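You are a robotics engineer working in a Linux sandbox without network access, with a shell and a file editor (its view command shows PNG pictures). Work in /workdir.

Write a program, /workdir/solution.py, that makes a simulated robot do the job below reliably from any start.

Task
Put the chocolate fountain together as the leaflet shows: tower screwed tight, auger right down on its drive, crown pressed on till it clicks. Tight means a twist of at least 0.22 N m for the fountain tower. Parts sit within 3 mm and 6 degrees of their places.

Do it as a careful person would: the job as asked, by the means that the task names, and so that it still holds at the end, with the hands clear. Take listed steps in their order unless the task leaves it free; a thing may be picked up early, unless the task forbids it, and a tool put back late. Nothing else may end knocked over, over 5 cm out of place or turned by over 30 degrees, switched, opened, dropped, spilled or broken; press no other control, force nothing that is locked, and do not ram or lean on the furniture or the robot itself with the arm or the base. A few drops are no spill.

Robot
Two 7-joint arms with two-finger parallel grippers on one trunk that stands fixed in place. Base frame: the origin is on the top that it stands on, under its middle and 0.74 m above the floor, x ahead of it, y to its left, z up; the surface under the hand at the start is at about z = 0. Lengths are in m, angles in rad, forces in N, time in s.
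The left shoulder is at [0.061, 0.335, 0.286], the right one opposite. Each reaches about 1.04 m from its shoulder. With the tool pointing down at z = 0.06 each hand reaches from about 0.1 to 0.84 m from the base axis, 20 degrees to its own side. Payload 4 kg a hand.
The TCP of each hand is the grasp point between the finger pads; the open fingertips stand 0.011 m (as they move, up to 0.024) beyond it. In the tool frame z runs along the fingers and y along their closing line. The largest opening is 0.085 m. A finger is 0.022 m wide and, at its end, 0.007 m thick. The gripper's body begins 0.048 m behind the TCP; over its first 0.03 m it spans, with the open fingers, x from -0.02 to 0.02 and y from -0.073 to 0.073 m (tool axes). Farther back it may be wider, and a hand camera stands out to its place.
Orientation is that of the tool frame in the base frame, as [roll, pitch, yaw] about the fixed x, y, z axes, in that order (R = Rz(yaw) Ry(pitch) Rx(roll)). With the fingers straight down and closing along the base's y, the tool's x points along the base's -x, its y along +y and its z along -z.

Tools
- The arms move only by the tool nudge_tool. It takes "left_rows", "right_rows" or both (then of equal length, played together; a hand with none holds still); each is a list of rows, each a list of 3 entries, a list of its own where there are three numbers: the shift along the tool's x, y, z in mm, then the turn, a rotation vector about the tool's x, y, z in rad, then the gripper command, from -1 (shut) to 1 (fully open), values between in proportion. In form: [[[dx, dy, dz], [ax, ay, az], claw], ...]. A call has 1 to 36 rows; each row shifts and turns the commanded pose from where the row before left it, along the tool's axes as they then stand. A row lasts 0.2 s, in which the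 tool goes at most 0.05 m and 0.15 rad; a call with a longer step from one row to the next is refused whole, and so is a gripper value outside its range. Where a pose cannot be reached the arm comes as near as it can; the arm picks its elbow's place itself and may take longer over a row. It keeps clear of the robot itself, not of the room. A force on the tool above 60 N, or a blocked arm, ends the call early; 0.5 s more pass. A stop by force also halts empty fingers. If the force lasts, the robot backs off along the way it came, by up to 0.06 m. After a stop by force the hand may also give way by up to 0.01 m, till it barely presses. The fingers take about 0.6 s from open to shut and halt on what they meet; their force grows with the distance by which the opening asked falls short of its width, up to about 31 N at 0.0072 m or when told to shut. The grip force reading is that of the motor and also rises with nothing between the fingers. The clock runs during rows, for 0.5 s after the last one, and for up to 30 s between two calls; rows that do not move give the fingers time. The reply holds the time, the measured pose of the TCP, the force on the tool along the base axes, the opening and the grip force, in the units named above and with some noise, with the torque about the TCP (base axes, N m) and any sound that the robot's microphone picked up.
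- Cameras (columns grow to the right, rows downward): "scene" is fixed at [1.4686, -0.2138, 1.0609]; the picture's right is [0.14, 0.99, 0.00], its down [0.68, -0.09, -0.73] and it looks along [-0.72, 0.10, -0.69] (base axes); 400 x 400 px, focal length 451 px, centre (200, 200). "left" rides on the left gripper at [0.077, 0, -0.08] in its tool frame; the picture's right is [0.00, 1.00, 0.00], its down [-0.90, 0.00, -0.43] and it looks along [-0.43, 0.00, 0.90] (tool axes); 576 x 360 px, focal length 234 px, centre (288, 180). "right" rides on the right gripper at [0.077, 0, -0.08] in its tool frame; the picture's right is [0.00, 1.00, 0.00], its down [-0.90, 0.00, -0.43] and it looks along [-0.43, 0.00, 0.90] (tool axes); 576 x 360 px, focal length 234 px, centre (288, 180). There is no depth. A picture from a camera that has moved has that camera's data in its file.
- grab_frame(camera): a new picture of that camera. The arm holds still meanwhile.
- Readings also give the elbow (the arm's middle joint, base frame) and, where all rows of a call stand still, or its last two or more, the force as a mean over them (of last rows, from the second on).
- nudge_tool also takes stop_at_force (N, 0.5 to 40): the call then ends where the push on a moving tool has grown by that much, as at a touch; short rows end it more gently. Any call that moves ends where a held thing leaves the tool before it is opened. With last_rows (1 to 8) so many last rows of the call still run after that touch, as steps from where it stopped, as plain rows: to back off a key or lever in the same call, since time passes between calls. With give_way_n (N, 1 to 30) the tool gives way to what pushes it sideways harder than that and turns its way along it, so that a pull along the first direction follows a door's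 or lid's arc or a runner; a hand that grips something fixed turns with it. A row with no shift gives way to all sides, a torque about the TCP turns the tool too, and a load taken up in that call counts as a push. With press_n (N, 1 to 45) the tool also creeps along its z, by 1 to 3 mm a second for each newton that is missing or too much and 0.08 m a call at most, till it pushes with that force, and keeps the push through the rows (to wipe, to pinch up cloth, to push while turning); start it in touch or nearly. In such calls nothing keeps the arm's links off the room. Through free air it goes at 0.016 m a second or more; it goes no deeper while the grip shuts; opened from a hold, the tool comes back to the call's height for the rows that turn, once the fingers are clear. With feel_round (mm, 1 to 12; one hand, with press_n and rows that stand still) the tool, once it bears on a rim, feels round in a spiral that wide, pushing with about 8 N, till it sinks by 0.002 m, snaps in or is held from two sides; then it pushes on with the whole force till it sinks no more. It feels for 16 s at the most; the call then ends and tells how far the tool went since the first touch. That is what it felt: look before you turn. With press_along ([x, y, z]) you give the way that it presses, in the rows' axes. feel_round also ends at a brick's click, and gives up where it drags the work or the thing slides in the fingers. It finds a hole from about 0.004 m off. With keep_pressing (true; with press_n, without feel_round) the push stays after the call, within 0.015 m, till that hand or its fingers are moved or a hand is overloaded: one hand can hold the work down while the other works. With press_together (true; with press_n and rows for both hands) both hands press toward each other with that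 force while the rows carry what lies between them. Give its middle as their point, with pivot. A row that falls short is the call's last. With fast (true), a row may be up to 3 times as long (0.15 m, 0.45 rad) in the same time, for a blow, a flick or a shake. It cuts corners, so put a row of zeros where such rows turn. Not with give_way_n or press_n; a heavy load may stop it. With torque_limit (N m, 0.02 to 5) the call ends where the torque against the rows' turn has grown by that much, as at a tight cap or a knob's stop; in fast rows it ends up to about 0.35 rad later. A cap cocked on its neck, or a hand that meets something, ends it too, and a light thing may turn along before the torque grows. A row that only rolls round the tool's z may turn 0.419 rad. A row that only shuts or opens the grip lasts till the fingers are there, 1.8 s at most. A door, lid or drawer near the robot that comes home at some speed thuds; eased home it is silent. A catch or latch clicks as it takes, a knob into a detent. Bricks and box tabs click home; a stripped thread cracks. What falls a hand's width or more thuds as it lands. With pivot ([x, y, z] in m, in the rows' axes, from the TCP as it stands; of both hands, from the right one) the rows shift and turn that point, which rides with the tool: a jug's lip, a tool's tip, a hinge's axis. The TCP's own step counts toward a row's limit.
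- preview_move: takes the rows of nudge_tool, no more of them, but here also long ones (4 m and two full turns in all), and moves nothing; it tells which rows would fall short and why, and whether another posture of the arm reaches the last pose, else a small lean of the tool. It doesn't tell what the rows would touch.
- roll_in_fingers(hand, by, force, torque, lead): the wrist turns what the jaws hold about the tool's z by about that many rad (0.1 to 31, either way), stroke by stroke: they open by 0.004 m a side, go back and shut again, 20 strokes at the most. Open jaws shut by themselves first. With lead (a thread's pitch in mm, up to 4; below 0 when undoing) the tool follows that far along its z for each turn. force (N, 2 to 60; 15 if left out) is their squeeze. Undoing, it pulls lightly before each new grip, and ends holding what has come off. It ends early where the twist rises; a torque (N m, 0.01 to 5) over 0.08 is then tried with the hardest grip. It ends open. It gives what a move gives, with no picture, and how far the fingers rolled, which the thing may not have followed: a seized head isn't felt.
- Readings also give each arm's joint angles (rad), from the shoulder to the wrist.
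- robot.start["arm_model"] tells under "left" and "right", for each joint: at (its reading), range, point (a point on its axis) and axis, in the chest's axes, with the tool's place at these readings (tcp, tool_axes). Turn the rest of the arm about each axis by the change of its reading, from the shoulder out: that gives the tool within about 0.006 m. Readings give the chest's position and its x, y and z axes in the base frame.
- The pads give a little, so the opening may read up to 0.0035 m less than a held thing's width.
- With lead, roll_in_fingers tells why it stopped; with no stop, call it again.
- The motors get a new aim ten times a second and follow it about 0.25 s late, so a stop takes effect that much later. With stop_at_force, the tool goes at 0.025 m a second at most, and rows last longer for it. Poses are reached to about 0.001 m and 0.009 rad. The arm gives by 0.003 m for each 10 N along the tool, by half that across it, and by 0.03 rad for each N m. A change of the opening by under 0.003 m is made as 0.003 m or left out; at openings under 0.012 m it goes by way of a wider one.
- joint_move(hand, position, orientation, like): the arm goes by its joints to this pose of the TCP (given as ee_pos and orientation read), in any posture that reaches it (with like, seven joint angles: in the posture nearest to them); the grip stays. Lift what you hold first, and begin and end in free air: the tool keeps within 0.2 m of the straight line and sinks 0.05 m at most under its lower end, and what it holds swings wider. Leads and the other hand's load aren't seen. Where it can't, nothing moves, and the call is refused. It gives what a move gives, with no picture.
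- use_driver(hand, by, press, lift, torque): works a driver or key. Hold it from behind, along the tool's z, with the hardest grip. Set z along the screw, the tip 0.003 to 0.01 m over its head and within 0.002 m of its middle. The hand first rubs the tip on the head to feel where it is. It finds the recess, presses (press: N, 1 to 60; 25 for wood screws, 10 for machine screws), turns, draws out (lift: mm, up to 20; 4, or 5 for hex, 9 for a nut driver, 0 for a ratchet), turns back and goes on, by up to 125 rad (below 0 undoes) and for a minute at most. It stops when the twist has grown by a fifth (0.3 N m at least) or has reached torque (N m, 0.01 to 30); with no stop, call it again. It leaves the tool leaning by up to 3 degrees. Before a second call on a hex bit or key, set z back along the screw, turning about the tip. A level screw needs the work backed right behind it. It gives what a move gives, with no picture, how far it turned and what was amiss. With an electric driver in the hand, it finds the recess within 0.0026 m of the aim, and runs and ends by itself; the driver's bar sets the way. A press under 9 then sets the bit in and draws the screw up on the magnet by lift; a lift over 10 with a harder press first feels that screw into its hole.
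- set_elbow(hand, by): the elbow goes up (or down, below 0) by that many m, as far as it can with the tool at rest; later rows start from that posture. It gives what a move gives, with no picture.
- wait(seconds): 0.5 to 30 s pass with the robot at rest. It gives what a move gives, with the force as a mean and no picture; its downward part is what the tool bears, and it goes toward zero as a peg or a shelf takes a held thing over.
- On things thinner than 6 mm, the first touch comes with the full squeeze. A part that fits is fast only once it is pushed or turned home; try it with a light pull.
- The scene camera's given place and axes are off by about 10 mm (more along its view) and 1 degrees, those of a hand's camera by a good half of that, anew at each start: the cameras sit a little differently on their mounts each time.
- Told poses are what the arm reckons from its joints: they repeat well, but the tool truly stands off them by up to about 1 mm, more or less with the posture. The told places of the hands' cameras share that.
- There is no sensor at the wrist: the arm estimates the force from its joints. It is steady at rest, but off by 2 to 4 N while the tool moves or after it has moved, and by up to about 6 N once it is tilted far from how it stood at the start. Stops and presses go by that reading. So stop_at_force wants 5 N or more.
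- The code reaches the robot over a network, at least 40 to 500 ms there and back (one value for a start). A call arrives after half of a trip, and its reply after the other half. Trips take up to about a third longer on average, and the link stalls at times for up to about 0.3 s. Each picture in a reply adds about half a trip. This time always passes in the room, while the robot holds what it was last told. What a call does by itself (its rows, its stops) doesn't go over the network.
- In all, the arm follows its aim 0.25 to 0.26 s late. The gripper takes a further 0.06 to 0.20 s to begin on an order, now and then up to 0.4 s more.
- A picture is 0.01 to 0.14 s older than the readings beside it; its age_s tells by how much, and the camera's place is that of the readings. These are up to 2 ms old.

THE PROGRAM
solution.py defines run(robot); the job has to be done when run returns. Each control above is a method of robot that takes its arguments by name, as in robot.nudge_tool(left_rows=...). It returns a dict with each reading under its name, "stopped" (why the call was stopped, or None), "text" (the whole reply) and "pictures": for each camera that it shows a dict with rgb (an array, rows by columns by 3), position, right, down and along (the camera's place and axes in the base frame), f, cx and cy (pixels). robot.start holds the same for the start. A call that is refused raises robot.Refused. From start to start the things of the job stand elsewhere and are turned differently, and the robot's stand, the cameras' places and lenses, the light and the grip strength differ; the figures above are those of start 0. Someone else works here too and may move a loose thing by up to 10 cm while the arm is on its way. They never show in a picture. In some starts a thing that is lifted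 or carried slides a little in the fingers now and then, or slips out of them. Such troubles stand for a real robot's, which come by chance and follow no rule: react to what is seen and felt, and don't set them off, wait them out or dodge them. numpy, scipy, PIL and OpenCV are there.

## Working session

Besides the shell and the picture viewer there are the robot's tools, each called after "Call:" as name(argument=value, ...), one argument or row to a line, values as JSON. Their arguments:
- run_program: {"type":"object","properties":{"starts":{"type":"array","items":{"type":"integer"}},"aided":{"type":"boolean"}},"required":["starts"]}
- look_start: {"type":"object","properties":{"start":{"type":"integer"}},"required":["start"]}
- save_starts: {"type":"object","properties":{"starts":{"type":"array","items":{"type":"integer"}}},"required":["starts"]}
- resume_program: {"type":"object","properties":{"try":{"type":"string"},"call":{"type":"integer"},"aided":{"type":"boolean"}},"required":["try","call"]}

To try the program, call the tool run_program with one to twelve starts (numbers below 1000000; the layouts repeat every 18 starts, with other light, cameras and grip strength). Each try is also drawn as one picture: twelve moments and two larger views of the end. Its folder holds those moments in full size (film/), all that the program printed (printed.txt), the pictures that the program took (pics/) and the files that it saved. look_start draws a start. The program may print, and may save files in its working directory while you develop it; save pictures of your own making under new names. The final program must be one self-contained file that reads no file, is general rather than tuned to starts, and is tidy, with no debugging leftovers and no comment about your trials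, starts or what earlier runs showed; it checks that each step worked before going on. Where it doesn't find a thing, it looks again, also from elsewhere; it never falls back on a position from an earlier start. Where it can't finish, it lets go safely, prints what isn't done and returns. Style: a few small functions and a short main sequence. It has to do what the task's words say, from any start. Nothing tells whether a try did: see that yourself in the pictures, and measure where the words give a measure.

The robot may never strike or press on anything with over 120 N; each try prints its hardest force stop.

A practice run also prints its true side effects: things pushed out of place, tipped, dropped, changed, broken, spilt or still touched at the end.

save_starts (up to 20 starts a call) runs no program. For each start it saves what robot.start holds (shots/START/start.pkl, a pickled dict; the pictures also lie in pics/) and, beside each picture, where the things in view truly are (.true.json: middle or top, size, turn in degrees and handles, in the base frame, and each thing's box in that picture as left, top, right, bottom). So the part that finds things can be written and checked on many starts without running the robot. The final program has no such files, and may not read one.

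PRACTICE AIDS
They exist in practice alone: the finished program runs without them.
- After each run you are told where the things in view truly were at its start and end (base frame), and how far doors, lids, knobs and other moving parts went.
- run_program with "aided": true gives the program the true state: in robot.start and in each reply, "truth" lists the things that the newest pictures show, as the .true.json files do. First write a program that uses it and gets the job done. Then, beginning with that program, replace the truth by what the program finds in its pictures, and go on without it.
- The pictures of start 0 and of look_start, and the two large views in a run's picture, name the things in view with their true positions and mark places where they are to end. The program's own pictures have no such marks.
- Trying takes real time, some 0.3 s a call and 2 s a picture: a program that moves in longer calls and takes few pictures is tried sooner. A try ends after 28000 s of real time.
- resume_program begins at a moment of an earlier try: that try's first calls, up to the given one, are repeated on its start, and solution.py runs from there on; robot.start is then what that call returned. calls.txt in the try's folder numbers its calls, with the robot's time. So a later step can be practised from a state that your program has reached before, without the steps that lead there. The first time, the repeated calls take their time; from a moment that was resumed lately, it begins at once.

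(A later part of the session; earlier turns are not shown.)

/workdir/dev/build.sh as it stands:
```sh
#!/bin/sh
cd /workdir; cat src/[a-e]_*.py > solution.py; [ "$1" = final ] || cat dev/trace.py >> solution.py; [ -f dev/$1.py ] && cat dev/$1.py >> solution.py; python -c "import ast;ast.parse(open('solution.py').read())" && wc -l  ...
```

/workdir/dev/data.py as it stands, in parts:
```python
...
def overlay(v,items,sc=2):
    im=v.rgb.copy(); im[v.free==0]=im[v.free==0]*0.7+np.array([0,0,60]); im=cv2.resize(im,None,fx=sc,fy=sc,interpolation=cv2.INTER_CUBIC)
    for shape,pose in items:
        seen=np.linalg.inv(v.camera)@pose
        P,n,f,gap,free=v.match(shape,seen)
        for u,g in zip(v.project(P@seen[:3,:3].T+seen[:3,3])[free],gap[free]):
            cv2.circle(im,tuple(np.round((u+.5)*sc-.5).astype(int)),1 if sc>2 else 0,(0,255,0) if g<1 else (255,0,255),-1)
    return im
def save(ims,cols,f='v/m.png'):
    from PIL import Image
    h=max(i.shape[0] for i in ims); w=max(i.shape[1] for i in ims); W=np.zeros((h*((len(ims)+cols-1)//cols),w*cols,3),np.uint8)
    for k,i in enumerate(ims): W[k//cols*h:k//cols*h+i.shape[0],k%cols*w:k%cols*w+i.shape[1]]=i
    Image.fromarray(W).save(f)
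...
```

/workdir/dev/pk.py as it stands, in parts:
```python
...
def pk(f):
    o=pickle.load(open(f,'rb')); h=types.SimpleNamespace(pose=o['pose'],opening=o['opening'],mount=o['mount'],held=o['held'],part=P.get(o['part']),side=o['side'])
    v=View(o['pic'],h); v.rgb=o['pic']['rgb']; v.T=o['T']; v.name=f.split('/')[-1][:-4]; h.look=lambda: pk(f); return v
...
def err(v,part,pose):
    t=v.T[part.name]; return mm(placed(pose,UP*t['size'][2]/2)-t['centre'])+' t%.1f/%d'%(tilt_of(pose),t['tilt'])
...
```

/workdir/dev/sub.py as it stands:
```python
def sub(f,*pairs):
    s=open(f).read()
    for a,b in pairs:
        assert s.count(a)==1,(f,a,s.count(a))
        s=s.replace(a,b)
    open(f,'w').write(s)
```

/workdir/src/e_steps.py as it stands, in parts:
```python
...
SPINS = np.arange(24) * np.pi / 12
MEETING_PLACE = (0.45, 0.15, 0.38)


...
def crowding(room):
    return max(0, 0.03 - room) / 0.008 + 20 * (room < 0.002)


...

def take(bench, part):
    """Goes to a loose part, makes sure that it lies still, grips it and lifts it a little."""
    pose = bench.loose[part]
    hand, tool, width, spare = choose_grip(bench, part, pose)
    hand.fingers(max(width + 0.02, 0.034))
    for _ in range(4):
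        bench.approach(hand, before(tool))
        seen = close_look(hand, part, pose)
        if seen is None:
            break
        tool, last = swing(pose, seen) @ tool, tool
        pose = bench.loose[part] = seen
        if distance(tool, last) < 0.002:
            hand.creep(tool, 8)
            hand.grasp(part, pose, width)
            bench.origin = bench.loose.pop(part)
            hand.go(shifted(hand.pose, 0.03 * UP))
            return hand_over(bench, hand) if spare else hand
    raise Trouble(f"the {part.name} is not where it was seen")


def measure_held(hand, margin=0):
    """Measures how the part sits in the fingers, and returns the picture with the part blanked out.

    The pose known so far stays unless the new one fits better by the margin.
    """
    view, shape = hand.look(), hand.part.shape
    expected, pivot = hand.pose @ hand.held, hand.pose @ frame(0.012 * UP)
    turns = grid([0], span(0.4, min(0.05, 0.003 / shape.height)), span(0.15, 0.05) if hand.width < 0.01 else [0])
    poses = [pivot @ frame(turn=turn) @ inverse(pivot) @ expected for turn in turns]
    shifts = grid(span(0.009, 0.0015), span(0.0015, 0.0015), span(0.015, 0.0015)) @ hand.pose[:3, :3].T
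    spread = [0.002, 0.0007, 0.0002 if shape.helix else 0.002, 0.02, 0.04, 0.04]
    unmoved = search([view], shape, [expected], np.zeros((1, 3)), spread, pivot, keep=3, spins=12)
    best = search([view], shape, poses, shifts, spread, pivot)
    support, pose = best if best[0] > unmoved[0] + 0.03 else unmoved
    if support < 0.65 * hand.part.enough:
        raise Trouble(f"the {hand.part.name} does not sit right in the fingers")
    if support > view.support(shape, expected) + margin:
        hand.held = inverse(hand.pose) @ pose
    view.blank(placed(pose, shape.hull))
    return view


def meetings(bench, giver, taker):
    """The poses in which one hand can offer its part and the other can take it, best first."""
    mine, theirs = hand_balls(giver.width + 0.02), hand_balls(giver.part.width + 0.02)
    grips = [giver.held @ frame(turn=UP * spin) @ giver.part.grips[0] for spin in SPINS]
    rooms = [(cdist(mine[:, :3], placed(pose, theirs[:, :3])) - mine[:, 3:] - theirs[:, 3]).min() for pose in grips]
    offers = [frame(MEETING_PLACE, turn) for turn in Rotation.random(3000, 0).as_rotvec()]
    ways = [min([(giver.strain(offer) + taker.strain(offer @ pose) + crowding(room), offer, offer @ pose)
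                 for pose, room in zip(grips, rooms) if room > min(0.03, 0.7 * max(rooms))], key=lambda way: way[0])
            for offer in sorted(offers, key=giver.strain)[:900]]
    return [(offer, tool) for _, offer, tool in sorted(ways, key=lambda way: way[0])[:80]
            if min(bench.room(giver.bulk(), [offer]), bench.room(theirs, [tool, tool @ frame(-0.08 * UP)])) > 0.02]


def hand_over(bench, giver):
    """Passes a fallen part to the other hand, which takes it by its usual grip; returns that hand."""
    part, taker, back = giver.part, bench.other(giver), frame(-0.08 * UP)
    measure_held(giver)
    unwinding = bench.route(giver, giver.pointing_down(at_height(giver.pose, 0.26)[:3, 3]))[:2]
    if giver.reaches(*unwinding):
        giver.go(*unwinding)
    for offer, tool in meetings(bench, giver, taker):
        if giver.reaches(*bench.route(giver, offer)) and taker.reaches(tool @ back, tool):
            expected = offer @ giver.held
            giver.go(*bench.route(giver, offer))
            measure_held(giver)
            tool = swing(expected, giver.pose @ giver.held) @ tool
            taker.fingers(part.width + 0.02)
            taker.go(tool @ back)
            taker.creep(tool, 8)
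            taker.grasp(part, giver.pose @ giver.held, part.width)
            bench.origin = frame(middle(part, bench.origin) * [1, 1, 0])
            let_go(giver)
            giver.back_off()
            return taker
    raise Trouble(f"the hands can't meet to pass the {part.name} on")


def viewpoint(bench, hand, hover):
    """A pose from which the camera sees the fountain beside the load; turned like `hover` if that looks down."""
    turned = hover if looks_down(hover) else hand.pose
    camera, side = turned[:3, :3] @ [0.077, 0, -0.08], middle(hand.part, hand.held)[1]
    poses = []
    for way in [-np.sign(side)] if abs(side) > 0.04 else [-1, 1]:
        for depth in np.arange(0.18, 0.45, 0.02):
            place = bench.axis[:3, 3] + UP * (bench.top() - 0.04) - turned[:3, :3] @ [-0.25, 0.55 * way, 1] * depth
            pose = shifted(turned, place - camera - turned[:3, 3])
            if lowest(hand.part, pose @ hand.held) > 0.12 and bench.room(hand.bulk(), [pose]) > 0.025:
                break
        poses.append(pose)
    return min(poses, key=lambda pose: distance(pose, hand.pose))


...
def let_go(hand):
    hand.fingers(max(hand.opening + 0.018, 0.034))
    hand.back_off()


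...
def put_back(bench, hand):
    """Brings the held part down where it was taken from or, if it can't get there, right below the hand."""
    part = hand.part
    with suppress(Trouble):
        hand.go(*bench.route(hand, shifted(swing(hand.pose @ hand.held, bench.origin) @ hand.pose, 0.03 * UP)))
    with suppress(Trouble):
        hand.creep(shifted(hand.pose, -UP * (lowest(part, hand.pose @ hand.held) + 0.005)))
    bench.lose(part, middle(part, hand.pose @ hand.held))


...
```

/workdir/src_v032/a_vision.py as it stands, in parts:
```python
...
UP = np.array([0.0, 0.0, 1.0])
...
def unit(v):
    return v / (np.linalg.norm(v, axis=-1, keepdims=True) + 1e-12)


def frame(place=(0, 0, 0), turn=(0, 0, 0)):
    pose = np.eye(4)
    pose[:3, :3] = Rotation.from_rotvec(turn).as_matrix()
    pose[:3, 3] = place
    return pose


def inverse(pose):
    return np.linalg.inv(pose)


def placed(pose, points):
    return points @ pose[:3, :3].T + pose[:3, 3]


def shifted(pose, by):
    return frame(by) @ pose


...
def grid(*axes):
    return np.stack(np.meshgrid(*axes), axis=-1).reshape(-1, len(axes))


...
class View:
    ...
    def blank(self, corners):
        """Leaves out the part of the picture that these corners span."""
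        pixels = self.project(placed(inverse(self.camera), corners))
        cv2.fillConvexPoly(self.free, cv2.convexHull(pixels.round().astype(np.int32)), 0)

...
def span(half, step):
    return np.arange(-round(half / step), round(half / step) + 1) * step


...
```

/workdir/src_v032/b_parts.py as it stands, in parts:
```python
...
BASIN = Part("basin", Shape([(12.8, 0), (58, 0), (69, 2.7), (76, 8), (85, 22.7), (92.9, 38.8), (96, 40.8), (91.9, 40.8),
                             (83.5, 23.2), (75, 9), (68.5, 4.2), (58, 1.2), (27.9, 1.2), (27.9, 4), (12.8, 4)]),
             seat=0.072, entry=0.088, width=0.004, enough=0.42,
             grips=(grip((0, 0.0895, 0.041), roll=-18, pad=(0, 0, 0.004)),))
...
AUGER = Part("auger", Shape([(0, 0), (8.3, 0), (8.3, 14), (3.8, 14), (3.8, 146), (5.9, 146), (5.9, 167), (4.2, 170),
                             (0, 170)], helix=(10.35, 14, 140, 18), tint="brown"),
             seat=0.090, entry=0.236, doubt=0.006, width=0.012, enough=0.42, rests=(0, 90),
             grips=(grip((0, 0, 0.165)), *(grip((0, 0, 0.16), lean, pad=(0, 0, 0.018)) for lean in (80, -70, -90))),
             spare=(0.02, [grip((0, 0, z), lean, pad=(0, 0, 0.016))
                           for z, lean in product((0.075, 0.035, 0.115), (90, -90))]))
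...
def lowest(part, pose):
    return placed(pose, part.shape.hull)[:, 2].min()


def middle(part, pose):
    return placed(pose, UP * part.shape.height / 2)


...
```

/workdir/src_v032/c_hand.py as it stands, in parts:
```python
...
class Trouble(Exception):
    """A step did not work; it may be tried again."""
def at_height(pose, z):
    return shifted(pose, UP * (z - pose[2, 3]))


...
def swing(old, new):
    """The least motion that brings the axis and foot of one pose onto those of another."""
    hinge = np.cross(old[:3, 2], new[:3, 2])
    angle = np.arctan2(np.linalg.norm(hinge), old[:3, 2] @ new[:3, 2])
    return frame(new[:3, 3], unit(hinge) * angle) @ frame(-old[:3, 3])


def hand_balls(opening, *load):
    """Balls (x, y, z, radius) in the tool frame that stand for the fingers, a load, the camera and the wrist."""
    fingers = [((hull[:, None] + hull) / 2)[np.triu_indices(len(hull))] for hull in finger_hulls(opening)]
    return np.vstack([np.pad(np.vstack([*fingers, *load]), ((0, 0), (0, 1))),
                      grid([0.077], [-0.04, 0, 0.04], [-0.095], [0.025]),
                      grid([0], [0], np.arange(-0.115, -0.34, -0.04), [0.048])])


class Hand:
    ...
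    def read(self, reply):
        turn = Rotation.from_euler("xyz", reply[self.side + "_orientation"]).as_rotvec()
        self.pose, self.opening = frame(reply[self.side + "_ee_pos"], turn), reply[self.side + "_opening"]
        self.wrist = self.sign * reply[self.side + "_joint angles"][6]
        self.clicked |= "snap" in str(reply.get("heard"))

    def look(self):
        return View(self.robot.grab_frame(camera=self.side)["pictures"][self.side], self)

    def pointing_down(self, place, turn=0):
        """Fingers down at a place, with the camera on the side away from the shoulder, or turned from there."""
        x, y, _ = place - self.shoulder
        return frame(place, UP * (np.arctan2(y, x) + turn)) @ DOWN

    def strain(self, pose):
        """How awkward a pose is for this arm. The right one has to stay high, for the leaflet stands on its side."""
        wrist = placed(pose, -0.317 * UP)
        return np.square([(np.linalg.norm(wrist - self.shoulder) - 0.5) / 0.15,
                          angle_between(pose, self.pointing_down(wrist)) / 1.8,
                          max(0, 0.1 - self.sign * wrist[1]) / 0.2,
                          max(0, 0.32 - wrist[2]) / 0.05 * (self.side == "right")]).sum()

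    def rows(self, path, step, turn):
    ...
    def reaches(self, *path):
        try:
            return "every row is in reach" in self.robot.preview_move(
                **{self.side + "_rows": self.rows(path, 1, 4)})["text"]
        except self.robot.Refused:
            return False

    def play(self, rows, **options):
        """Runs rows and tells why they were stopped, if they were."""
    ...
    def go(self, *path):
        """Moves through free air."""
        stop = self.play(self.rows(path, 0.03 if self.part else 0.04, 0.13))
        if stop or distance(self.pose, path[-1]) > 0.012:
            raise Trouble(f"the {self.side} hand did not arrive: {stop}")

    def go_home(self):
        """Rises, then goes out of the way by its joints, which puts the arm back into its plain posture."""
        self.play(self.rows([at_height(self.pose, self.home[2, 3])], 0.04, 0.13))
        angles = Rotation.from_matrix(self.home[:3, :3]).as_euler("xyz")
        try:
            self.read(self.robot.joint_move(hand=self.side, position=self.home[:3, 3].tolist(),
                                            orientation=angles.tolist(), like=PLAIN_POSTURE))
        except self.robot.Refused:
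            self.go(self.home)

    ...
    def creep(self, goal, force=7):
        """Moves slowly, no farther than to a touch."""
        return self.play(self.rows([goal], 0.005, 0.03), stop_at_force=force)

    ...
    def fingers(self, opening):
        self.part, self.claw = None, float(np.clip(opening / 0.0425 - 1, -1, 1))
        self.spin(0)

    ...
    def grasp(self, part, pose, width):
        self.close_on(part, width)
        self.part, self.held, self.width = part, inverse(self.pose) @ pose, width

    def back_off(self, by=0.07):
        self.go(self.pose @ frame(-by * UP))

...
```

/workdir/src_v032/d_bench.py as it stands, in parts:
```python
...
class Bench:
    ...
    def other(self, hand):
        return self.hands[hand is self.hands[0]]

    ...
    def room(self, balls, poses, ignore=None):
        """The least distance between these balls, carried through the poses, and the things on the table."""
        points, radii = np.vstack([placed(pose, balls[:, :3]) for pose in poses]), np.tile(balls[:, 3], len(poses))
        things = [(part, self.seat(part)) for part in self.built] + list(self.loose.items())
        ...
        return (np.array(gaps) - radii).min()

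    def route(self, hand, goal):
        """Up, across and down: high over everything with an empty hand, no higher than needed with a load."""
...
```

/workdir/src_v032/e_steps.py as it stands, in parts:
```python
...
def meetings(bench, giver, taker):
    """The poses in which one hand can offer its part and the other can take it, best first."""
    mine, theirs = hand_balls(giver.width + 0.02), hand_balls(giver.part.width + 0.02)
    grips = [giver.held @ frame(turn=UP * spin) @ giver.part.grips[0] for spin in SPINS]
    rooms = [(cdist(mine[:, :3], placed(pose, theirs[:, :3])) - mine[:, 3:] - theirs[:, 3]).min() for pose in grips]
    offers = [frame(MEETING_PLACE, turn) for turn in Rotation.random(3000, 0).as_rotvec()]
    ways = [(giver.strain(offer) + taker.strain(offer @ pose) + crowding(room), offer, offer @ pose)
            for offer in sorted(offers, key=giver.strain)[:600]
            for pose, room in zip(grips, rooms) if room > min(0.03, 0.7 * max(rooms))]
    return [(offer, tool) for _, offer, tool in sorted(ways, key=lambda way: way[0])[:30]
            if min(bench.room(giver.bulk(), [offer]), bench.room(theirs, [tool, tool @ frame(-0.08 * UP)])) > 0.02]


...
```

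```bash
cd /workdir; awk '$1>=417' runs/037_start3031/log.txt | cut -c1-190 | head -60
```

```text
 424   #30 l 20 (327.9,-53.5,259.7) op21.3  q1=0.7 q7=-0.1 el0.67    rel[-36, 3, 56] t128 z141  
 424   #32 preview r right hand would fall short: row 1, 2 (row 1: the arm would meet the other arm; short by 0.09 m and 0.209 rad; no clear posture reaches the last pose 
 424   #34 preview r right hand would fall short: row 1, 2 (row 1: the arm would meet the other arm; short by 0.246 m and 0.768 rad; no clear posture reaches the last pose
 424   #36 preview r right hand would fall short: row 1, 2 (row 1: the arm would meet the other arm; short by 0.076 m and 0.175 rad; no clear posture reaches the last pose
 424   #38 preview r right hand would fall short: row 1, 2 (row 1: the arm would meet the other arm; short by 0.12 m and 0.279 rad; no clear posture reaches the last pose 
 424   #40 preview r right hand would fall short: row 1, 2 (row 1: the arm would meet the other arm; short by 0.129 m and 0.332 rad; no clear posture reaches the last pose
 424   #42 preview r right hand would fall short: row 1, 2 (row 1: the arm would meet the other arm; short by 0.126 m and 0.384 rad; no clear posture reaches the last pose
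 424   #44 preview r right hand would fall short: row 1, 2 (row 1: the arm would meet the other arm; short by 0.09 m and 0.244 rad; no clear posture reaches the last pose 
 424   #46 preview r right hand would fall short: row 1, 2 (row 1: the arm would meet the other arm; short by 0.151 m and 0.489 rad; no clear posture reaches the last pose
 424   #48 preview r right hand would fall short: row 1, 2 (row 1: the arm would meet the other arm; short by 0.115 m and 0.314 rad; no clear posture reaches the last pose
 424   #50 preview r right hand would fall short: row 1, 2 (row 1: the arm would meet the other arm; short by 0.169 m and 0.419 rad; no clear posture reaches the last pose
 424   #52 preview r right hand would fall short: row 1, 2 (row 1: the arm would meet the other arm; short by 0.174 m and 0.384 rad; no clear posture reaches the last pose
 435   #55 l 28 (449.1,151.0,380.1) op20.9  q1=0.2 q7=-1.7 el0.71    rel[-38, 2, 56] t97 z327  
 435 look p056 [0.3s]
 435 measure_held (27.1,-0.8,14.0) ax(-88.9,4.1,45.5) ERR(1.4,-7.6,8.5) tt97 0.64 0.16 0.38 [2.4s]
 439   #57 r 1 (439.8,-459.9,420.2) op31.5  q1=-0.4 q7=0.0 el0.70    rel[-147, -534, 69] t97 z327  
 442   #58 r 13 (515.2,-79.7,373.1) op31.9  q1=-0.3 q7=0.6 el0.58     
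 446    MOVED auger [0.469, 0.093, 0.352] [0.468, 0.096, 0.351] t 98
 446   #59 r 16 (495.4,-6.1,366.3) op31.9 g0 q1=-0.2 q7=0.7 el0.59 F[-1.0, -6.5, 1.1] Tz-0.36 {'stop_at_force': 8}   
 448    MOVED auger [0.468, 0.096, 0.351] [0.469, 0.097, 0.358] t 91
 448   #60 r 1 (496.1,-7.2,366.3) op0.0  q1=-0.2 q7=0.7 el0.59     
 449    MOVED auger [0.469, 0.097, 0.358] [0.468, 0.096, 0.351] t 98
 449   #61 r 1 (495.1,-5.6,366.7) op31.9  q1=-0.2 q7=0.7 el0.59     
 449 TROUBLE in close_on the fingers missed the auger
 449 TROUBLE in hand_over the fingers missed the auger
 449 TROUBLE in take the fingers missed the auger
 450    MOVED auger [0.468, 0.096, 0.351] [0.467, 0.093, 0.366] t 83
 450   #62 r 2 (494.3,-3.2,420.6) op31.9  q1=-0.2 q7=0.6 el0.61     
 454   #63 joint_move right [-0.3, 0.209, 0.047, 1.258, -0.01, 1.672, 0.026] 
 458    MOVED auger [0.467, 0.093, 0.366] [0.427, 0.011, 0.365] t 84
 458   #64 l 27 (367.2,21.4,380.1) op20.9  q1=-1.1 q7=-3.1 el0.59     
 459    MOVED auger [0.427, 0.011, 0.365] [0.427, 0.012, 0.355] t 84
 459   #65 l 36 (367.4,22.2,370.6) op20.9 g26 q1=-1.1 q7=-3.0 el0.59 F[1.4, 1.0, 0.6] Tz0.08 {'stop_at_force': 7}   
 460   #66 l 34 (367.4,22.2,370.7) op20.9 g26 q1=-1.1 q7=-3.0 el0.59 F[1.3, 0.7, 0.4] Tz0.10 {'stop_at_force': 7}   
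 461    MOVED auger [0.427, 0.012, 0.355] [0.46, -0.014, 0.107] t 106
 461   #67 l 1 (367.4,22.2,370.7) op39.5  q1=-1.1 q7=-3.0 el0.59     thud
 462   #68 l 2 (365.3,22.2,372.5) op39.5  q1=-1.0 q7=-3.1 el0.59     
 463   #69 l 2 (365.2,22.1,421.1) op39.5  q1=-1.1 q7=-3.1 el0.59     
 472   #70 joint_move left [-0.34, 0.216, -0.007, 1.251, 0.0, 1.677, 0.014] 
 478   #72 r 17 (510.8,46.3,320.5) op31.9  q1=0.7 q7=-0.1 el0.60     
 479   #73 r 1 (510.9,46.3,320.1) op85.1  q1=0.7 q7=-0.1 el0.60     
 479 look p074 [0.3s]
 480   #75 r 3 (494.3,-38.2,320.1) op85.1  q1=0.6 q7=0.0 el0.65     
 480 look p076 [0.3s]
 480 track_fountain moved 0.2 (494.8,-37.9) ERR(-0.2,0.1,-0.5) tt0 0.16 0.38 0.66 [0.0s]
 480 on_fountain auger None 0.38 0.66 0.20 [0.1s]
 482   #77 r 3 (494.5,-37.8,420.0) op85.1  q1=0.6 q7=0.0 el0.64     
 485   #78 joint_move right [-0.304, 0.208, 0.042, 1.26, -0.012, 1.67, 0.03] 
```

View /workdir/runs/037_start3031/film.png

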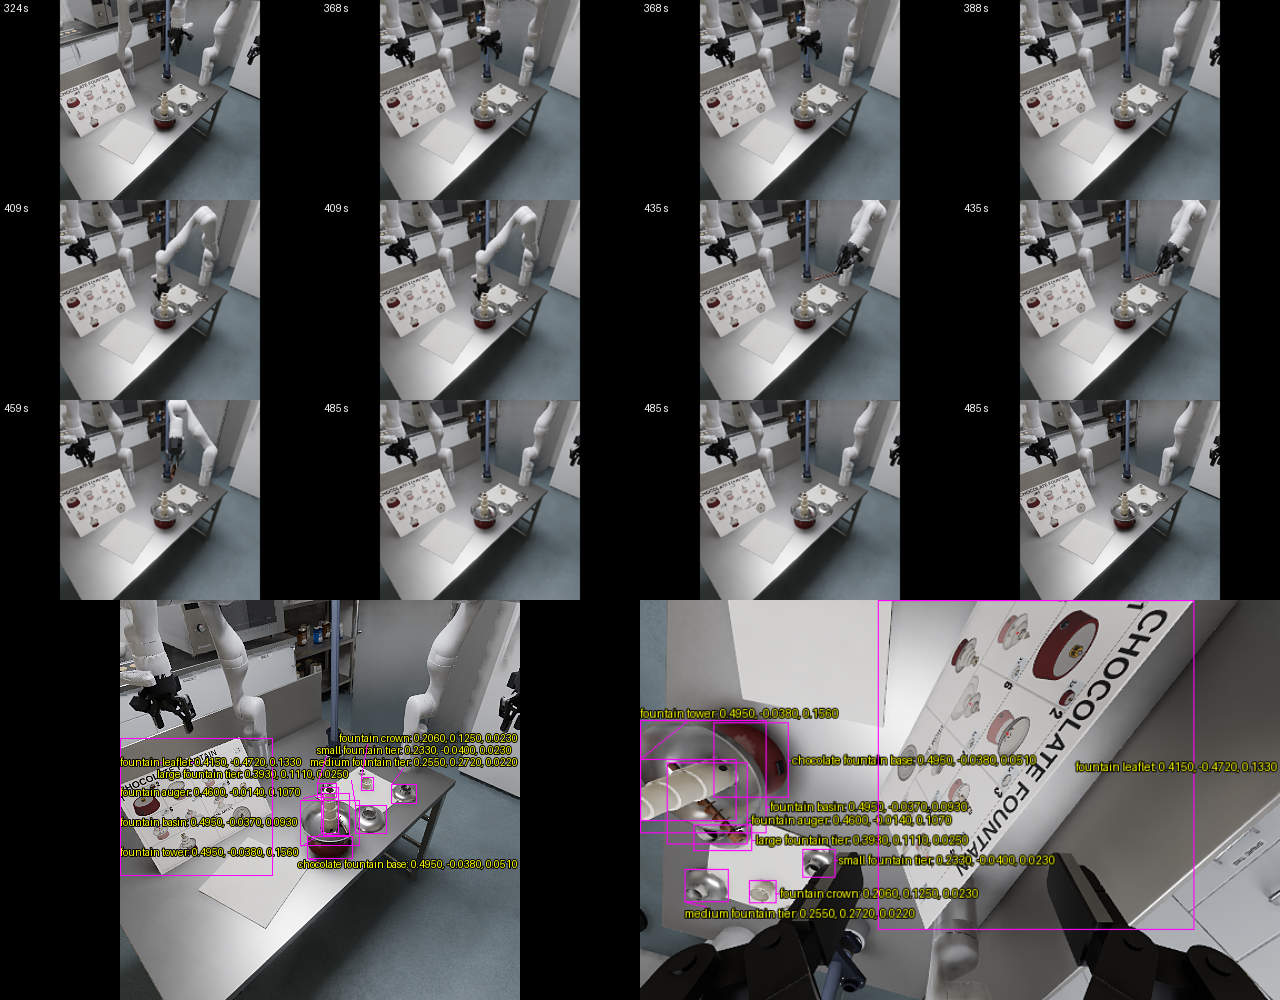

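```bash
cd /workdir; python - <<'E'
exec(open('dev/sub.py').read())
sub('src/e_steps.py', ('''    turns = grid([0], span(0.4, min(0.05, 0.003 / shape.height)), span(0.15, 0.05) if hand.width < 0.01 else [0])
    poses = [pivot @ frame(turn=turn) @ inverse(pivot) @ expected for turn in turns]
    shifts = grid(span(0.009, 0.0015), span(0.0015, 0.0015), span(0.015, 0.0015)) @ hand.pose[:3, :3].T
    spread = [0.002, 0.0007, 0.0002 if shape.helix else 0.002, 0.02, 0.04, 0.04]
    unmoved = search([view], shape, [expected], np.zeros((1, 3)), spread, pivot, keep=3, spins=12)
    best = search([view], shape, poses, shifts, spread, pivot)
    support, pose = best if best[0] > unmoved[0] + 0.03 else unmoved
''','''    shifts = grid(span(0.009, 0.0015), span(0.0015, 0.0015), span(0.015, 0.0015)) @ hand.pose[:3, :3].T
    spread = [0.002, 0.0007, 0.0002 if shape.helix else 0.002, 0.02, 0.04, 0.04]
    support, pose = search([view], shape, [expected], np.zeros((1, 3)), spread, pivot, keep=3, spins=12)
    for sway, gain in [(0.4, 0.03), (1.2, 0.08)]:
        turns = grid([0], span(sway, min(0.05, 0.003 / shape.height)), span(0.15, 0.05) if hand.width < 0.01 else [0])
        poses = [pivot @ frame(turn=turn) @ inverse(pivot) @ expected for turn in turns]
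        best = search([view], shape, poses, shifts, spread, pivot)
        support, pose = best if best[0] > support + gain else (support, pose)
        if support > hand.part.enough:
            break
'''),('''    part = hand.part
    with suppress(Trouble):
        hand.go(*bench.route(hand, shifted(swing(hand.pose @ hand.held, bench.origin) @ hand.pose, 0.03 * UP)))
''','''    part, balls = hand.part, hand_balls(hand.opening + 0.018)
    goal = min((shifted(bench.origin @ frame(turn=UP * spin) @ inverse(hand.held), 0.03 * UP) for spin in SPINS),
               key=lambda pose: hand.strain(pose) + crowding(bench.room(balls, [shifted(pose, -0.03 * UP)])))
    with suppress(Trouble):
        if not hand.reaches(*bench.route(hand, goal)):
            hand.go_home()
        hand.go(*bench.route(hand, goal))
'''))
E
cat > /tmp/c.py <<'E'
exec(open('/workdir/dev/pk.py').read())
import time
v=pk('runs/037_start3031/p056.pkl'); h=v.hand; h.width=0.02
_s=search
def search(*a,**k):
    r=_s(*a,**k); print('  %.2f'%r[0], err(v,AUGER,r[1])); return r
t=time.time(); measure_held(h); print(time.time()-t, err(v,AUGER,h.pose@h.held))
save('v/m.png',overlay(v,AUGER.shape,h.pose@h.held)) if False else None
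E
python /tmp/c.py; sed -n '1,40p' dev/data.py | grep -n "def "
```

```text
  0.16 (-11.6,6.2,36.5) t60.2/97
  0.38 (1.4,-7.6,8.5) t85.8/97
  0.64 (-5.3,17.9,-9.1) t109.3/97
7.3133039474487305 (-5.3,17.9,-9.1) t109.3/97
5:    def __init__(s): s.mount=np.eye(4)
6:def short(n): return n.replace('fountain ','').replace('chocolate ','')
7:def load(f,hands,V):
13:def overlay(v,items,sc=2):
21:def save(ims,cols,f='v/m.png'):
26:def zoom(v,items,size=430,pad=1.15):
```

View /workdir/runs/037_start3031/p056.png

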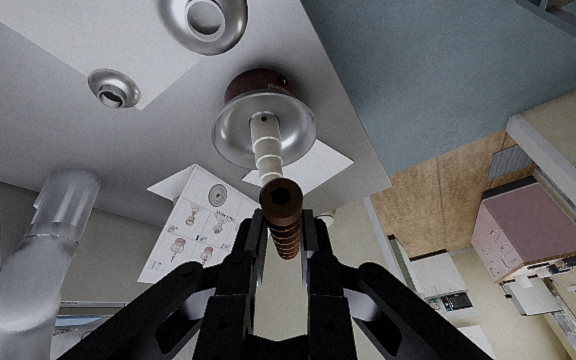

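```bash
cd /workdir; python - <<'E'
exec(open('dev/sub.py').read())
sub('src/e_steps.py', ('''def measure_held(hand, margin=0):
    """Measures how the part sits in the fingers, and returns the picture with the part blanked out.

    The pose known so far stays unless the new one fits better by the margin.
    """
    view, shape = hand.look(), hand.part.shape
''','''def measure_held(hand, other_views=(), margin=0):
    """Measures how the part sits in the fingers, and returns the picture with the part blanked out.

    The pose known so far stays unless the new one fits better by the margin.
    """
    views, shape = [hand.look(), *other_views], hand.part.shape
'''),('''search([view], shape, [expected], np.zeros((1, 3)), spread, pivot, keep=3, spins=12)''','''search(views, shape, [expected], np.zeros((1, 3)), spread, pivot, keep=3, spins=12)'''),
('''        best = search([view], shape, poses, shifts, spread, pivot)''','''        best = search(views, shape, poses, shifts, spread, pivot)'''),
('''    if support > view.support(shape, expected) + margin:
        hand.held = inverse(hand.pose) @ pose
    view.blank(placed(pose, shape.hull))
    return view
''','''    if support > np.mean([view.support(shape, expected) for view in views]) + margin:
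        hand.held = inverse(hand.pose) @ pose
    views[0].blank(placed(pose, shape.hull))
    return views[0]
'''))
s=open('src/e_steps.py').read()
a=s.index('def hand_over'); b=s.index('def viewpoint')
s=s[:a]+'''def offer_part(bench, giver, taker):
    """Holds the part out to the other hand, and returns the pose in which that one can take it."""
    measure_held(giver)
    unwinding = bench.route(giver, giver.pointing_down(at_height(giver.pose, 0.26)[:3, 3]))[:2]
    if giver.reaches(*unwinding):
        giver.go(*unwinding)
        measure_held(giver)
    for offer, tool in meetings(bench, giver, taker):
        if giver.reaches(*bench.route(giver, offer)) and taker.reaches(tool @ STAND_OFF, tool):
            expected = offer @ giver.held
            giver.go(*bench.route(giver, offer))
            measure_held(giver)
            return swing(expected, giver.pose @ giver.held) @ tool
    raise Trouble(f"the hands can't meet to pass the {giver.part.name} on")


def hand_over(bench, giver):
    """Passes a fallen part to the other hand, which takes it by its usual grip; returns that hand."""
    part, taker = giver.part, bench.other(giver)
    tool = offer_part(bench, giver, taker)
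    taker.fingers(part.width + 0.02)
    taker.go(tool @ STAND_OFF)
    if part.shape.height > 0.1:     # the far end of a long part is seen better by the hand that takes it
        expected = giver.pose @ giver.held
        measure_held(giver, [taker.look()])
        tool = swing(expected, giver.pose @ giver.held) @ tool
        taker.go(tool @ STAND_OFF)
    taker.creep(tool, 8)
    taker.grasp(part, giver.pose @ giver.held, part.width)
    bench.origin = frame(middle(part, bench.origin) * [1, 1, 0])
    let_go(giver)
    giver.back_off()
    return taker


'''+s[b:]
s=s.replace("MEETING_PLACE = (0.45, 0.15, 0.38)\n","MEETING_PLACE, STAND_OFF = (0.45, 0.15, 0.38), frame(-0.08 * UP)\n").replace("[tool, tool @ frame(-0.08 * UP)]","[tool, tool @ STAND_OFF]")
open('src/e_steps.py','w').write(s)
E
sh dev/build.sh resume; awk 'length>120' src/*.py
```

```text
1341 solution.py
```

Call:
resume_program(
  try="032_start3031",
  call=173,
  aided=true,
)

```text
start 3031: the program ran to its end; ended at 514 s after 70 calls; force stops 0; side effects: none; picture: runs/038_start3031/film.png
truly, at the start (base frame, m): chocolate fountain base middle [0.496, -0.038, 0.051], turned 156.0 degrees; fountain basin middle [0.657, -0.257, 0.029], turned 146.0 degrees; fountain auger middle [0.117, 0.117, 0.093], turned 135.0 degrees; large fountain tier middle [0.393, 0.111, 0.025], turned 134.0 degrees; medium fountain tier middle [0.255, 0.272, 0.022], turned -152.0 degrees; small fountain tier middle [0.233, -0.04, 0.023], turned -164.0 degrees; fountain tower middle [0.18, 0.06, 0.088], turned 135.0 degrees; fountain crown middle [0.206, 0.125, 0.023], turned 135.0 degrees; fountain parts board middle [0.251, 0.103, 0.011], turned 135.0 degrees
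truly, at the end (base frame, m): chocolate fountain base middle [0.531, 0.02, 0.051], turned 106.0 degrees; fountain basin middle [0.532, 0.021, 0.093], turned 126.0 degrees; fountain auger middle [0.366, -0.019, 0.011], turned 128.0 degrees; large fountain tier middle [0.393, 0.111, 0.025], turned 134.0 degrees; medium fountain tier middle [0.255, 0.272, 0.022], turned -152.0 degrees; small fountain tier middle [0.233, -0.04, 0.023], turned -164.0 degrees; fountain tower middle [0.531, 0.02, 0.156], turned 52.0 degrees; fountain crown middle [0.206, 0.125, 0.023], turned 135.0 degrees; fountain leaflet middle [0.415, -0.472, 0.133], turned 131.0 degrees
the fingers missed the auger
None
```

```bash
cd /workdir; awk '$1>=417' runs/038_start3031/log.txt | grep -v "preview r" | cut -c1-200 | head -70
```

```text
 420   #30 l 20 (326.5,-53.0,259.7) op21.3  q1=0.7 q7=-0.1 el0.67    rel[-39, 3, 54] t126 z145  
 420 look p031 [0.3s]
 420 measure_held (35.3,-1.1,-10.5) ax(-53.9,-1.4,84.2) ERR(20.5,-20.7,-8.3) tt126 0.12 0.32 0.69 [7.5s]
 437   #42 l 27 (449.4,150.6,380.2) op21.3  q1=-0.3 q7=-0.7 el0.62    rel[-39, 3, 53] t36 z344  
 437 look p043 [0.3s]
 437 measure_held (35.8,-0.2,-10.3) ax(-54.1,-3.1,84.0) ERR(-10.3,-7.5,-27.9) tt36 0.69 0.60 0.60 [2.2s]
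 441   #44 r 1 (440.0,-460.3,420.2) op31.5  q1=-0.3 q7=0.0 el0.70    rel[-164, -534, 1] t36 z344  
 444   #45 r 11 (425.5,-51.0,488.5) op31.5  q1=-0.2 q7=0.4 el0.70     
 444 look p046 [0.3s]
 444 look p047 [0.3s]
 444 measure_held (35.8,-0.0,-10.3) ax(-54.0,-4.3,84.1) ERR(-11.1,-7.4,-27.9) tt36 0.38 0.38 0.38 [14.1s]
 460   #48 r 1 (422.7,-50.8,488.2) op31.5  q1=-0.2 q7=0.4 el0.71     
 464   #49 r 16 (429.6,15.2,444.2) op31.5 g0 q1=-0.0 q7=0.4 el0.70 F[-2.2, -0.5, 1.9] Tz-0.28 {'stop_at_force': 8}   
 466   #50 r 1 (429.7,15.2,444.1) op0.0  q1=-0.0 q7=0.4 el0.70     
 467   #51 r 1 (429.7,15.2,444.1) op31.9  q1=-0.0 q7=0.4 el0.70     
 467 TROUBLE in close_on the fingers missed the auger
 467 TROUBLE in hand_over the fingers missed the auger
 467 TROUBLE in take the fingers missed the auger
 468   #52 r 1 (429.7,15.1,419.5) op31.9  q1=-0.0 q7=0.5 el0.70     
 471   #53 joint_move right [-0.323, 0.211, 0.017, 1.257, -0.007, 1.674, 0.017] 
 483    MOVED auger [0.449, 0.098, 0.42] [0.374, -0.019, 0.104] t 65
 483   #55 l 36 (321.9,-58.6,95.2) op20.9  q1=-1.4 q7=-2.1 el0.48     
 483    MOVED auger [0.374, -0.019, 0.104] [0.368, -0.024, 0.086] t 51
 483   #56 l 1 (321.0,-58.2,65.9) op20.9  q1=-1.4 q7=-2.2 el0.45     
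 486    MOVED auger [0.368, -0.024, 0.086] [0.366, -0.028, 0.069] t 44
 486   #57 l 8 (321.5,-57.9,43.5) op20.9 g26 q1=-1.4 q7=-2.2 el0.43 F[-1.7, 1.1, 4.5] Tz0.03 {'stop_at_force': 7}  STOP stopped in row 7 (left hand): the force on the tool changed by as much as was as
 486    MOVED auger [0.366, -0.028, 0.069] [0.375, -0.031, 0.01] t 90
 486   #58 l 1 (321.7,-59.1,43.6) op38.8  q1=-1.4 q7=-2.2 el0.43     
 488   #59 l 2 (301.2,-75.9,60.6) op38.8  q1=-1.4 q7=-2.2 el0.45     
 488   #60 l 9 (301.2,-75.9,61.5) op38.8  q1=-1.4 q7=-2.2 el0.45     
 502    MOVED base [0.495, -0.038, 0.051] [0.531, 0.02, 0.051] t 0
 502    MOVED basin [0.495, -0.037, 0.093] [0.532, 0.021, 0.093] t 0
 502    MOVED auger [0.375, -0.031, 0.011] [0.366, -0.019, 0.011] t 90
 502    MOVED tower [0.495, -0.038, 0.156] [0.531, 0.02, 0.156] t 0
 502   #61 joint_move left [-0.326, 0.211, 0.012, 1.257, -0.005, 1.672, 0.021] 
 506   #64 r 17 (444.6,46.9,320.2) op31.9  q1=0.6 q7=-0.2 el0.64     
 507   #65 r 1 (444.6,46.2,319.9) op85.1  q1=0.6 q7=-0.2 el0.64     
 507 look p066 [0.3s]
 509   #67 r 3 (434.4,-37.7,320.2) op85.1  q1=0.4 q7=-0.1 el0.67     
 509 look p068 [0.3s]
 509 track_fountain moved 67.6 (530.2,19.8) ERR(-0.8,-0.2,-0.5) tt0 0.38 0.07 0.56 [0.7s]
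 509 on_fountain auger None 0.07 0.56 0.10 [0.7s]
 511   #69 r 3 (434.1,-38.1,419.9) op85.1  q1=0.5 q7=-0.1 el0.67     
 514   #70 joint_move right [-0.325, 0.215, 0.012, 1.25, -0.002, 1.679, 0.019] 
```

View /workdir/runs/038_start3031/film.png

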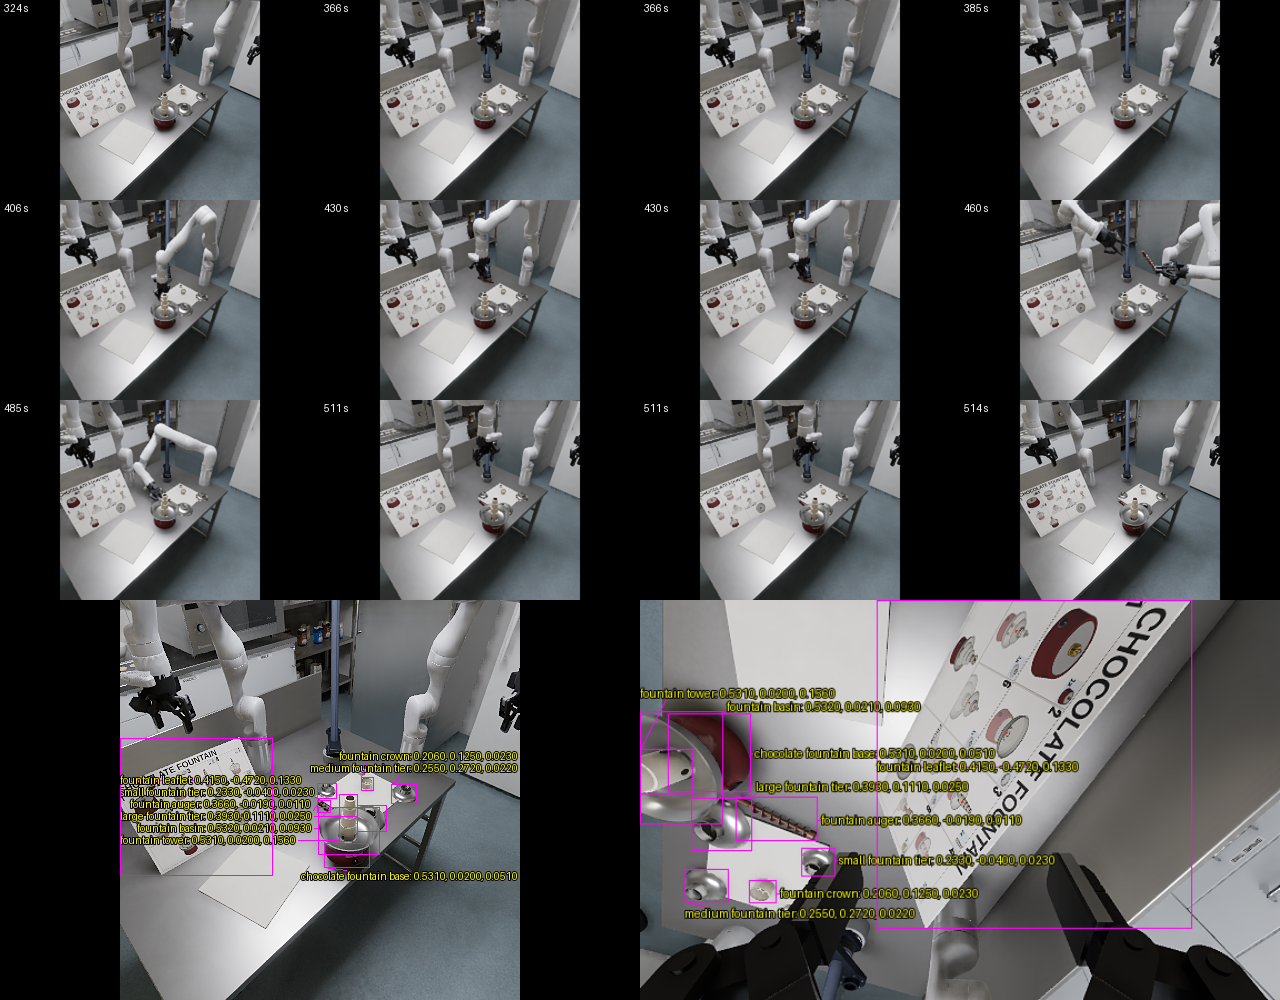

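```bash
cd /workdir; echo "z before joint_move (lowest):"; for f in runs/0[12][0-9]_*/log.txt; do grep -B1 " joint_move " $f | grep -o "#[0-9]* [lr] [0-9]* ([-0-9.,]*)" | sed 's/.*,//; s/)//'; done | sort -n | awk '{a[NR]=$1} END{print NR, a[1],a[2],a[3],a[4],a[5],a[6],a[8],a[12]}'
cp src_v032/e_steps.py src/e_steps.py; python - <<'E'
exec(open('dev/sub.py').read())
sub('src/e_steps.py', ('''    ways = [(giver.strain(offer) + taker.strain(offer @ pose) + crowding(room), offer, offer @ pose)
            for offer in sorted(offers, key=giver.strain)[:600]
            for pose, room in zip(grips, rooms) if room > min(0.03, 0.7 * max(rooms))]
    return [(offer, tool) for _, offer, tool in sorted(ways, key=lambda way: way[0])[:30]
''','''    ways = [min([(giver.strain(offer) + taker.strain(offer @ pose) + crowding(room), offer, offer @ pose)
                 for pose, room in zip(grips, rooms) if room > min(0.03, 0.7 * max(rooms))], key=lambda way: way[0])
            for offer in sorted(offers, key=giver.strain)[:900]]
    return [(offer, tool) for _, offer, tool in sorted(ways, key=lambda way: way[0])[:80]
'''),('''    measure_held(giver)
    for offer, tool in meetings''','''    measure_held(giver)
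    unwinding = bench.route(giver, giver.pointing_down(at_height(giver.pose, 0.26)[:3, 3]))[:2]
    if giver.reaches(*unwinding):
        giver.go(*unwinding)
    for offer, tool in meetings'''),
('''def take(bench, part):
''','''def lift(bench, hand):
    """Lifts the gripped part a little and, if it lay under the basin's rim, draws it out from there."""
    pose, shape = bench.loose.pop(hand.part), hand.part.shape
    nearest = min((placed(pose, np.vstack([shape.hull, shape.body])) - bench.axis[:3, 3]) * [1, 1, 0], key=np.linalg.norm)
    covered = BASIN in bench.built and lowest(hand.part, pose) < 0.03
    out = unit(nearest) * max(0, BASIN.shape.radius + 0.012 - np.linalg.norm(nearest)) * covered
    bench.origin, raised = shifted(pose, out), shifted(hand.pose, 0.03 * UP)
    hand.go(raised, shifted(raised, out))


def take(bench, part):
'''),('''            bench.origin = bench.loose.pop(part)
            hand.go(shifted(hand.pose, 0.03 * UP))
''','''            lift(bench, hand)
'''),
('''    part = hand.part
    with suppress(Trouble):
        hand.go(*bench.route(hand, shifted(swing(hand.pose @ hand.held, bench.origin) @ hand.pose, 0.03 * UP)))
''','''    part, balls = hand.part, hand_balls(hand.opening + 0.018)
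    goal = shifted(min((bench.origin @ frame(turn=UP * spin) @ inverse(hand.held) for spin in SPINS),
                       key=lambda pose: hand.strain(pose) + crowding(bench.room(balls, [pose]))), 0.03 * UP)
    with suppress(Trouble):
        if not hand.reaches(*bench.route(hand, goal)):
            hand.go_home()
        hand.go(*bench.route(hand, goal))
'''))
sub('src/e_steps.py', ('''    nearest = min((placed(pose, np.vstack([shape.hull, shape.body])) - bench.axis[:3, 3]) * [1, 1, 0], key=np.linalg.norm)
''','''    points = placed(inverse(bench.axis) @ pose, np.vstack([shape.hull, shape.body]))
    nearest = min(points * [1, 1, 0], key=np.linalg.norm)
'''))
sub('src/c_hand.py', ('''    def go_home(self):
        """Rises, then goes out of the way by its joints, which puts the arm back into its plain posture."""
        self.play(self.rows([at_height(self.pose, self.home[2, 3])], 0.04, 0.13))
''','''    def rise(self):
        """Goes up above everything; where a joint is at its end, it turns the fingers down on the way."""
        for pose in (self.pose, self.pointing_down(self.pose[:3, 3])):
            self.play(self.rows([at_height(pose, self.home[2, 3])], 0.04, 0.13))
            if self.pose[2, 3] > 0.27:
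                return
        raise Trouble(f"the {self.side} hand can't rise")

    def go_home(self):
        """Rises, then goes out of the way by its joints, which puts the arm back into its plain posture."""
        self.rise()
'''))
E
sh dev/build.sh resume; awk 'length>120' src/*.py; diff -r src_v032 src | grep -c '^[<>]'
```

```text
z before joint_move (lowest):
485 215.4 277.1 286.5 332.6 384.6 418.1 418.4 418.8
1345 solution.py
43
```

Call:
resume_program(
  try="032_start3031",
  call=173,
  aided=true,
)

```text
start 3031: the program ran to its end; ended at 481 s after 62 calls; force stops 0; side effects: none; picture: runs/039_start3031/film.png
truly, at the start (base frame, m): chocolate fountain base middle [0.496, -0.038, 0.051], turned 156.0 degrees; fountain basin middle [0.657, -0.257, 0.029], turned 146.0 degrees; fountain auger middle [0.117, 0.117, 0.093], turned 135.0 degrees; large fountain tier middle [0.393, 0.111, 0.025], turned 134.0 degrees; medium fountain tier middle [0.255, 0.272, 0.022], turned -152.0 degrees; small fountain tier middle [0.233, -0.04, 0.023], turned -164.0 degrees; fountain tower middle [0.18, 0.06, 0.088], turned 135.0 degrees; fountain crown middle [0.206, 0.125, 0.023], turned 135.0 degrees; fountain parts board middle [0.251, 0.103, 0.011], turned 135.0 degrees
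truly, at the end (base frame, m): chocolate fountain base middle [0.495, -0.038, 0.051], turned 157.0 degrees; fountain basin middle [0.495, -0.037, 0.093], turned 177.0 degrees; fountain auger middle [0.495, -0.039, 0.175], turned -76.0 degrees; large fountain tier middle [0.393, 0.111, 0.025], turned 134.0 degrees; medium fountain tier middle [0.255, 0.272, 0.022], turned -152.0 degrees; small fountain tier middle [0.233, -0.04, 0.023], turned -163.0 degrees; fountain tower middle [0.495, -0.038, 0.156], turned 103.0 degrees; fountain crown middle [0.206, 0.125, 0.023], turned 135.0 degrees; fountain leaflet middle [0.415, -0.472, 0.133], turned 131.0 degrees
[[ 1.00000000e+00  2.73191724e-14  1.26912210e-07  4.95974832e-01]
 [-1.11791806e-13  1.00000000e+00  6.65598948e-07 -3.77874467e-02]
 [-1.26912210e-07 -6.65598948e-07  1.00000000e+00  8.89253216e-02]
 [ 0.00000000e+00  0.00000000e+00  0.00000000e+00  1.00000000e+00]]
```

```bash
cd /workdir; awk '$1>=412' runs/039_start3031/log.txt | grep -v "preview r" | cut -c1-150 | head -32
sh dev/build.sh final; cp solution.py final_v040.py; rm -rf src_v040; cp -r src src_v040; awk 'length>120' solution.py | wc -l; grep -n "open(\|truth\|pickle\|_LOG" solution.py
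```

```text
 413   #25 l 11 (327.4,-53.2,30.8) op39.9 g0 q1=0.6 q7=1.1 el0.57 F[-0.5, -0.1, 0.5] Tz0.08 {'stop_at_force': 8}  STOP stopped in row 11 (left hand): 
 414   #26 l 1 (327.4,-53.3,31.5) op20.9  q1=0.6 q7=1.1 el0.58     
 416   #27 l 4 (302.7,-26.7,60.8) op20.9  q1=0.6 q7=1.1 el0.61    rel[-51, 0, 21] t90 z27  
 416 look p028 [0.4s]
 416 measure_held (34.7,0.1,20.7) ax(-100.0,1.2,0.9) ERR(-0.8,0.7,0.2) tt90 0.40 0.62 0.62 [2.4s]
 423   #30 l 20 (301.5,-27.3,260.4) op20.9  q1=0.7 q7=-0.1 el0.68    rel[-50, 0, 21] t90 z227  
 432   #39 l 24 (450.1,151.3,378.7) op20.5  q1=-0.0 q7=-1.2 el0.68    rel[-50, 1, 23] t45 z331  
 432 look p040 [0.3s]
 432 measure_held (35.4,-0.2,17.2) ax(-99.8,0.3,6.4) ERR(-0.6,2.1,0.1) tt45 0.62 0.67 0.72 [2.5s]
 436   #41 r 1 (439.7,-459.8,420.7) op31.5  q1=-0.3 q7=0.0 el0.70    rel[-172, -533, 21] t45 z331  
 440   #42 r 12 (423.6,-20.3,519.7) op31.5  q1=-0.0 q7=0.3 el0.70     
 444   #43 r 17 (431.7,36.0,463.5) op31.5 g0 q1=0.1 q7=0.3 el0.70 F[-3.0, -0.9, 2.7] Tz-0.32 {'stop_at_force': 8}   
 446   #44 r 1 (431.9,36.4,463.7) op12.2  q1=0.1 q7=0.3 el0.70     
 447   #45 l 1 (450.4,150.6,378.6) op38.4  q1=-0.0 q7=-1.2 el0.68    rel[-50, 0, 23] t45 z331  
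 448   #46 l 2 (462.8,201.0,425.7) op38.4  q1=-0.1 q7=-1.2 el0.68     
 449   #47 l 2 (474.5,252.1,472.7) op38.4  q1=-0.2 q7=-1.2 el0.67     
 450   #48 l 2 (475.1,251.3,419.8) op38.4  q1=-0.2 q7=-1.1 el0.67     
 454   #49 joint_move left [-0.298, 0.209, 0.045, 1.257, -0.009, 1.672, 0.024] 
 458    MOVED auger [0.442, 0.101, 0.4] [0.412, 0.039, 0.225] t 1
 458   #51 r 13 (412.2,39.3,316.3) op12.2  q1=0.6 q7=-0.3 el0.65     
 458 look p052 [0.3s]
 458 measure_held (-0.9,-0.0,177.0) ax(0.1,-0.3,-100.0) ERR(-0.3,0.9,-0.7) tt1 0.72 0.59 0.61 [2.4s]
 458 track_fountain moved 0.4 (494.6,-37.8) ERR(-0.4,0.2,-0.5) tt0 0.59 0.61 0.65 [0.0s]
 463    MOVED auger [0.412, 0.038, 0.225] [0.495, -0.038, 0.342] t 1
 463   #53 r 9 (495.4,-37.4,433.1) op11.8  q1=0.5 q7=-0.1 el0.64     
 463 look p054 [0.3s]
 463 measure_held (-0.9,-0.0,177.0) ax(0.1,-0.3,-100.0) ERR(-0.6,0.2,-0.9) tt1 0.65 0.54 0.50 [2.5s]
 466    MOVED auger [0.495, -0.038, 0.342] [0.495, -0.038, 0.337] t 0
 466   #55 r 1 (495.5,-38.1,427.9) op11.8  q1=0.5 q7=-0.1 el0.64     
 467   #56 r 1 (495.5,-38.1,427.8) op11.8  q1=0.5 q7=-0.1 el0.64     
 475    MOVED auger [0.495, -0.038, 0.337] [0.496, -0.039, 0.175] t 1
 475   #57 r 35 (496.9,-39.9,266.4) op11.8 g26 q1=0.4 q7=-0.1 el0.64 F[-1.2, -0.1, 0.8] Tz0.06 {'stop_at_force': 6}  STOP stopped in row 35 (right han
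1253 solution.py
0
```

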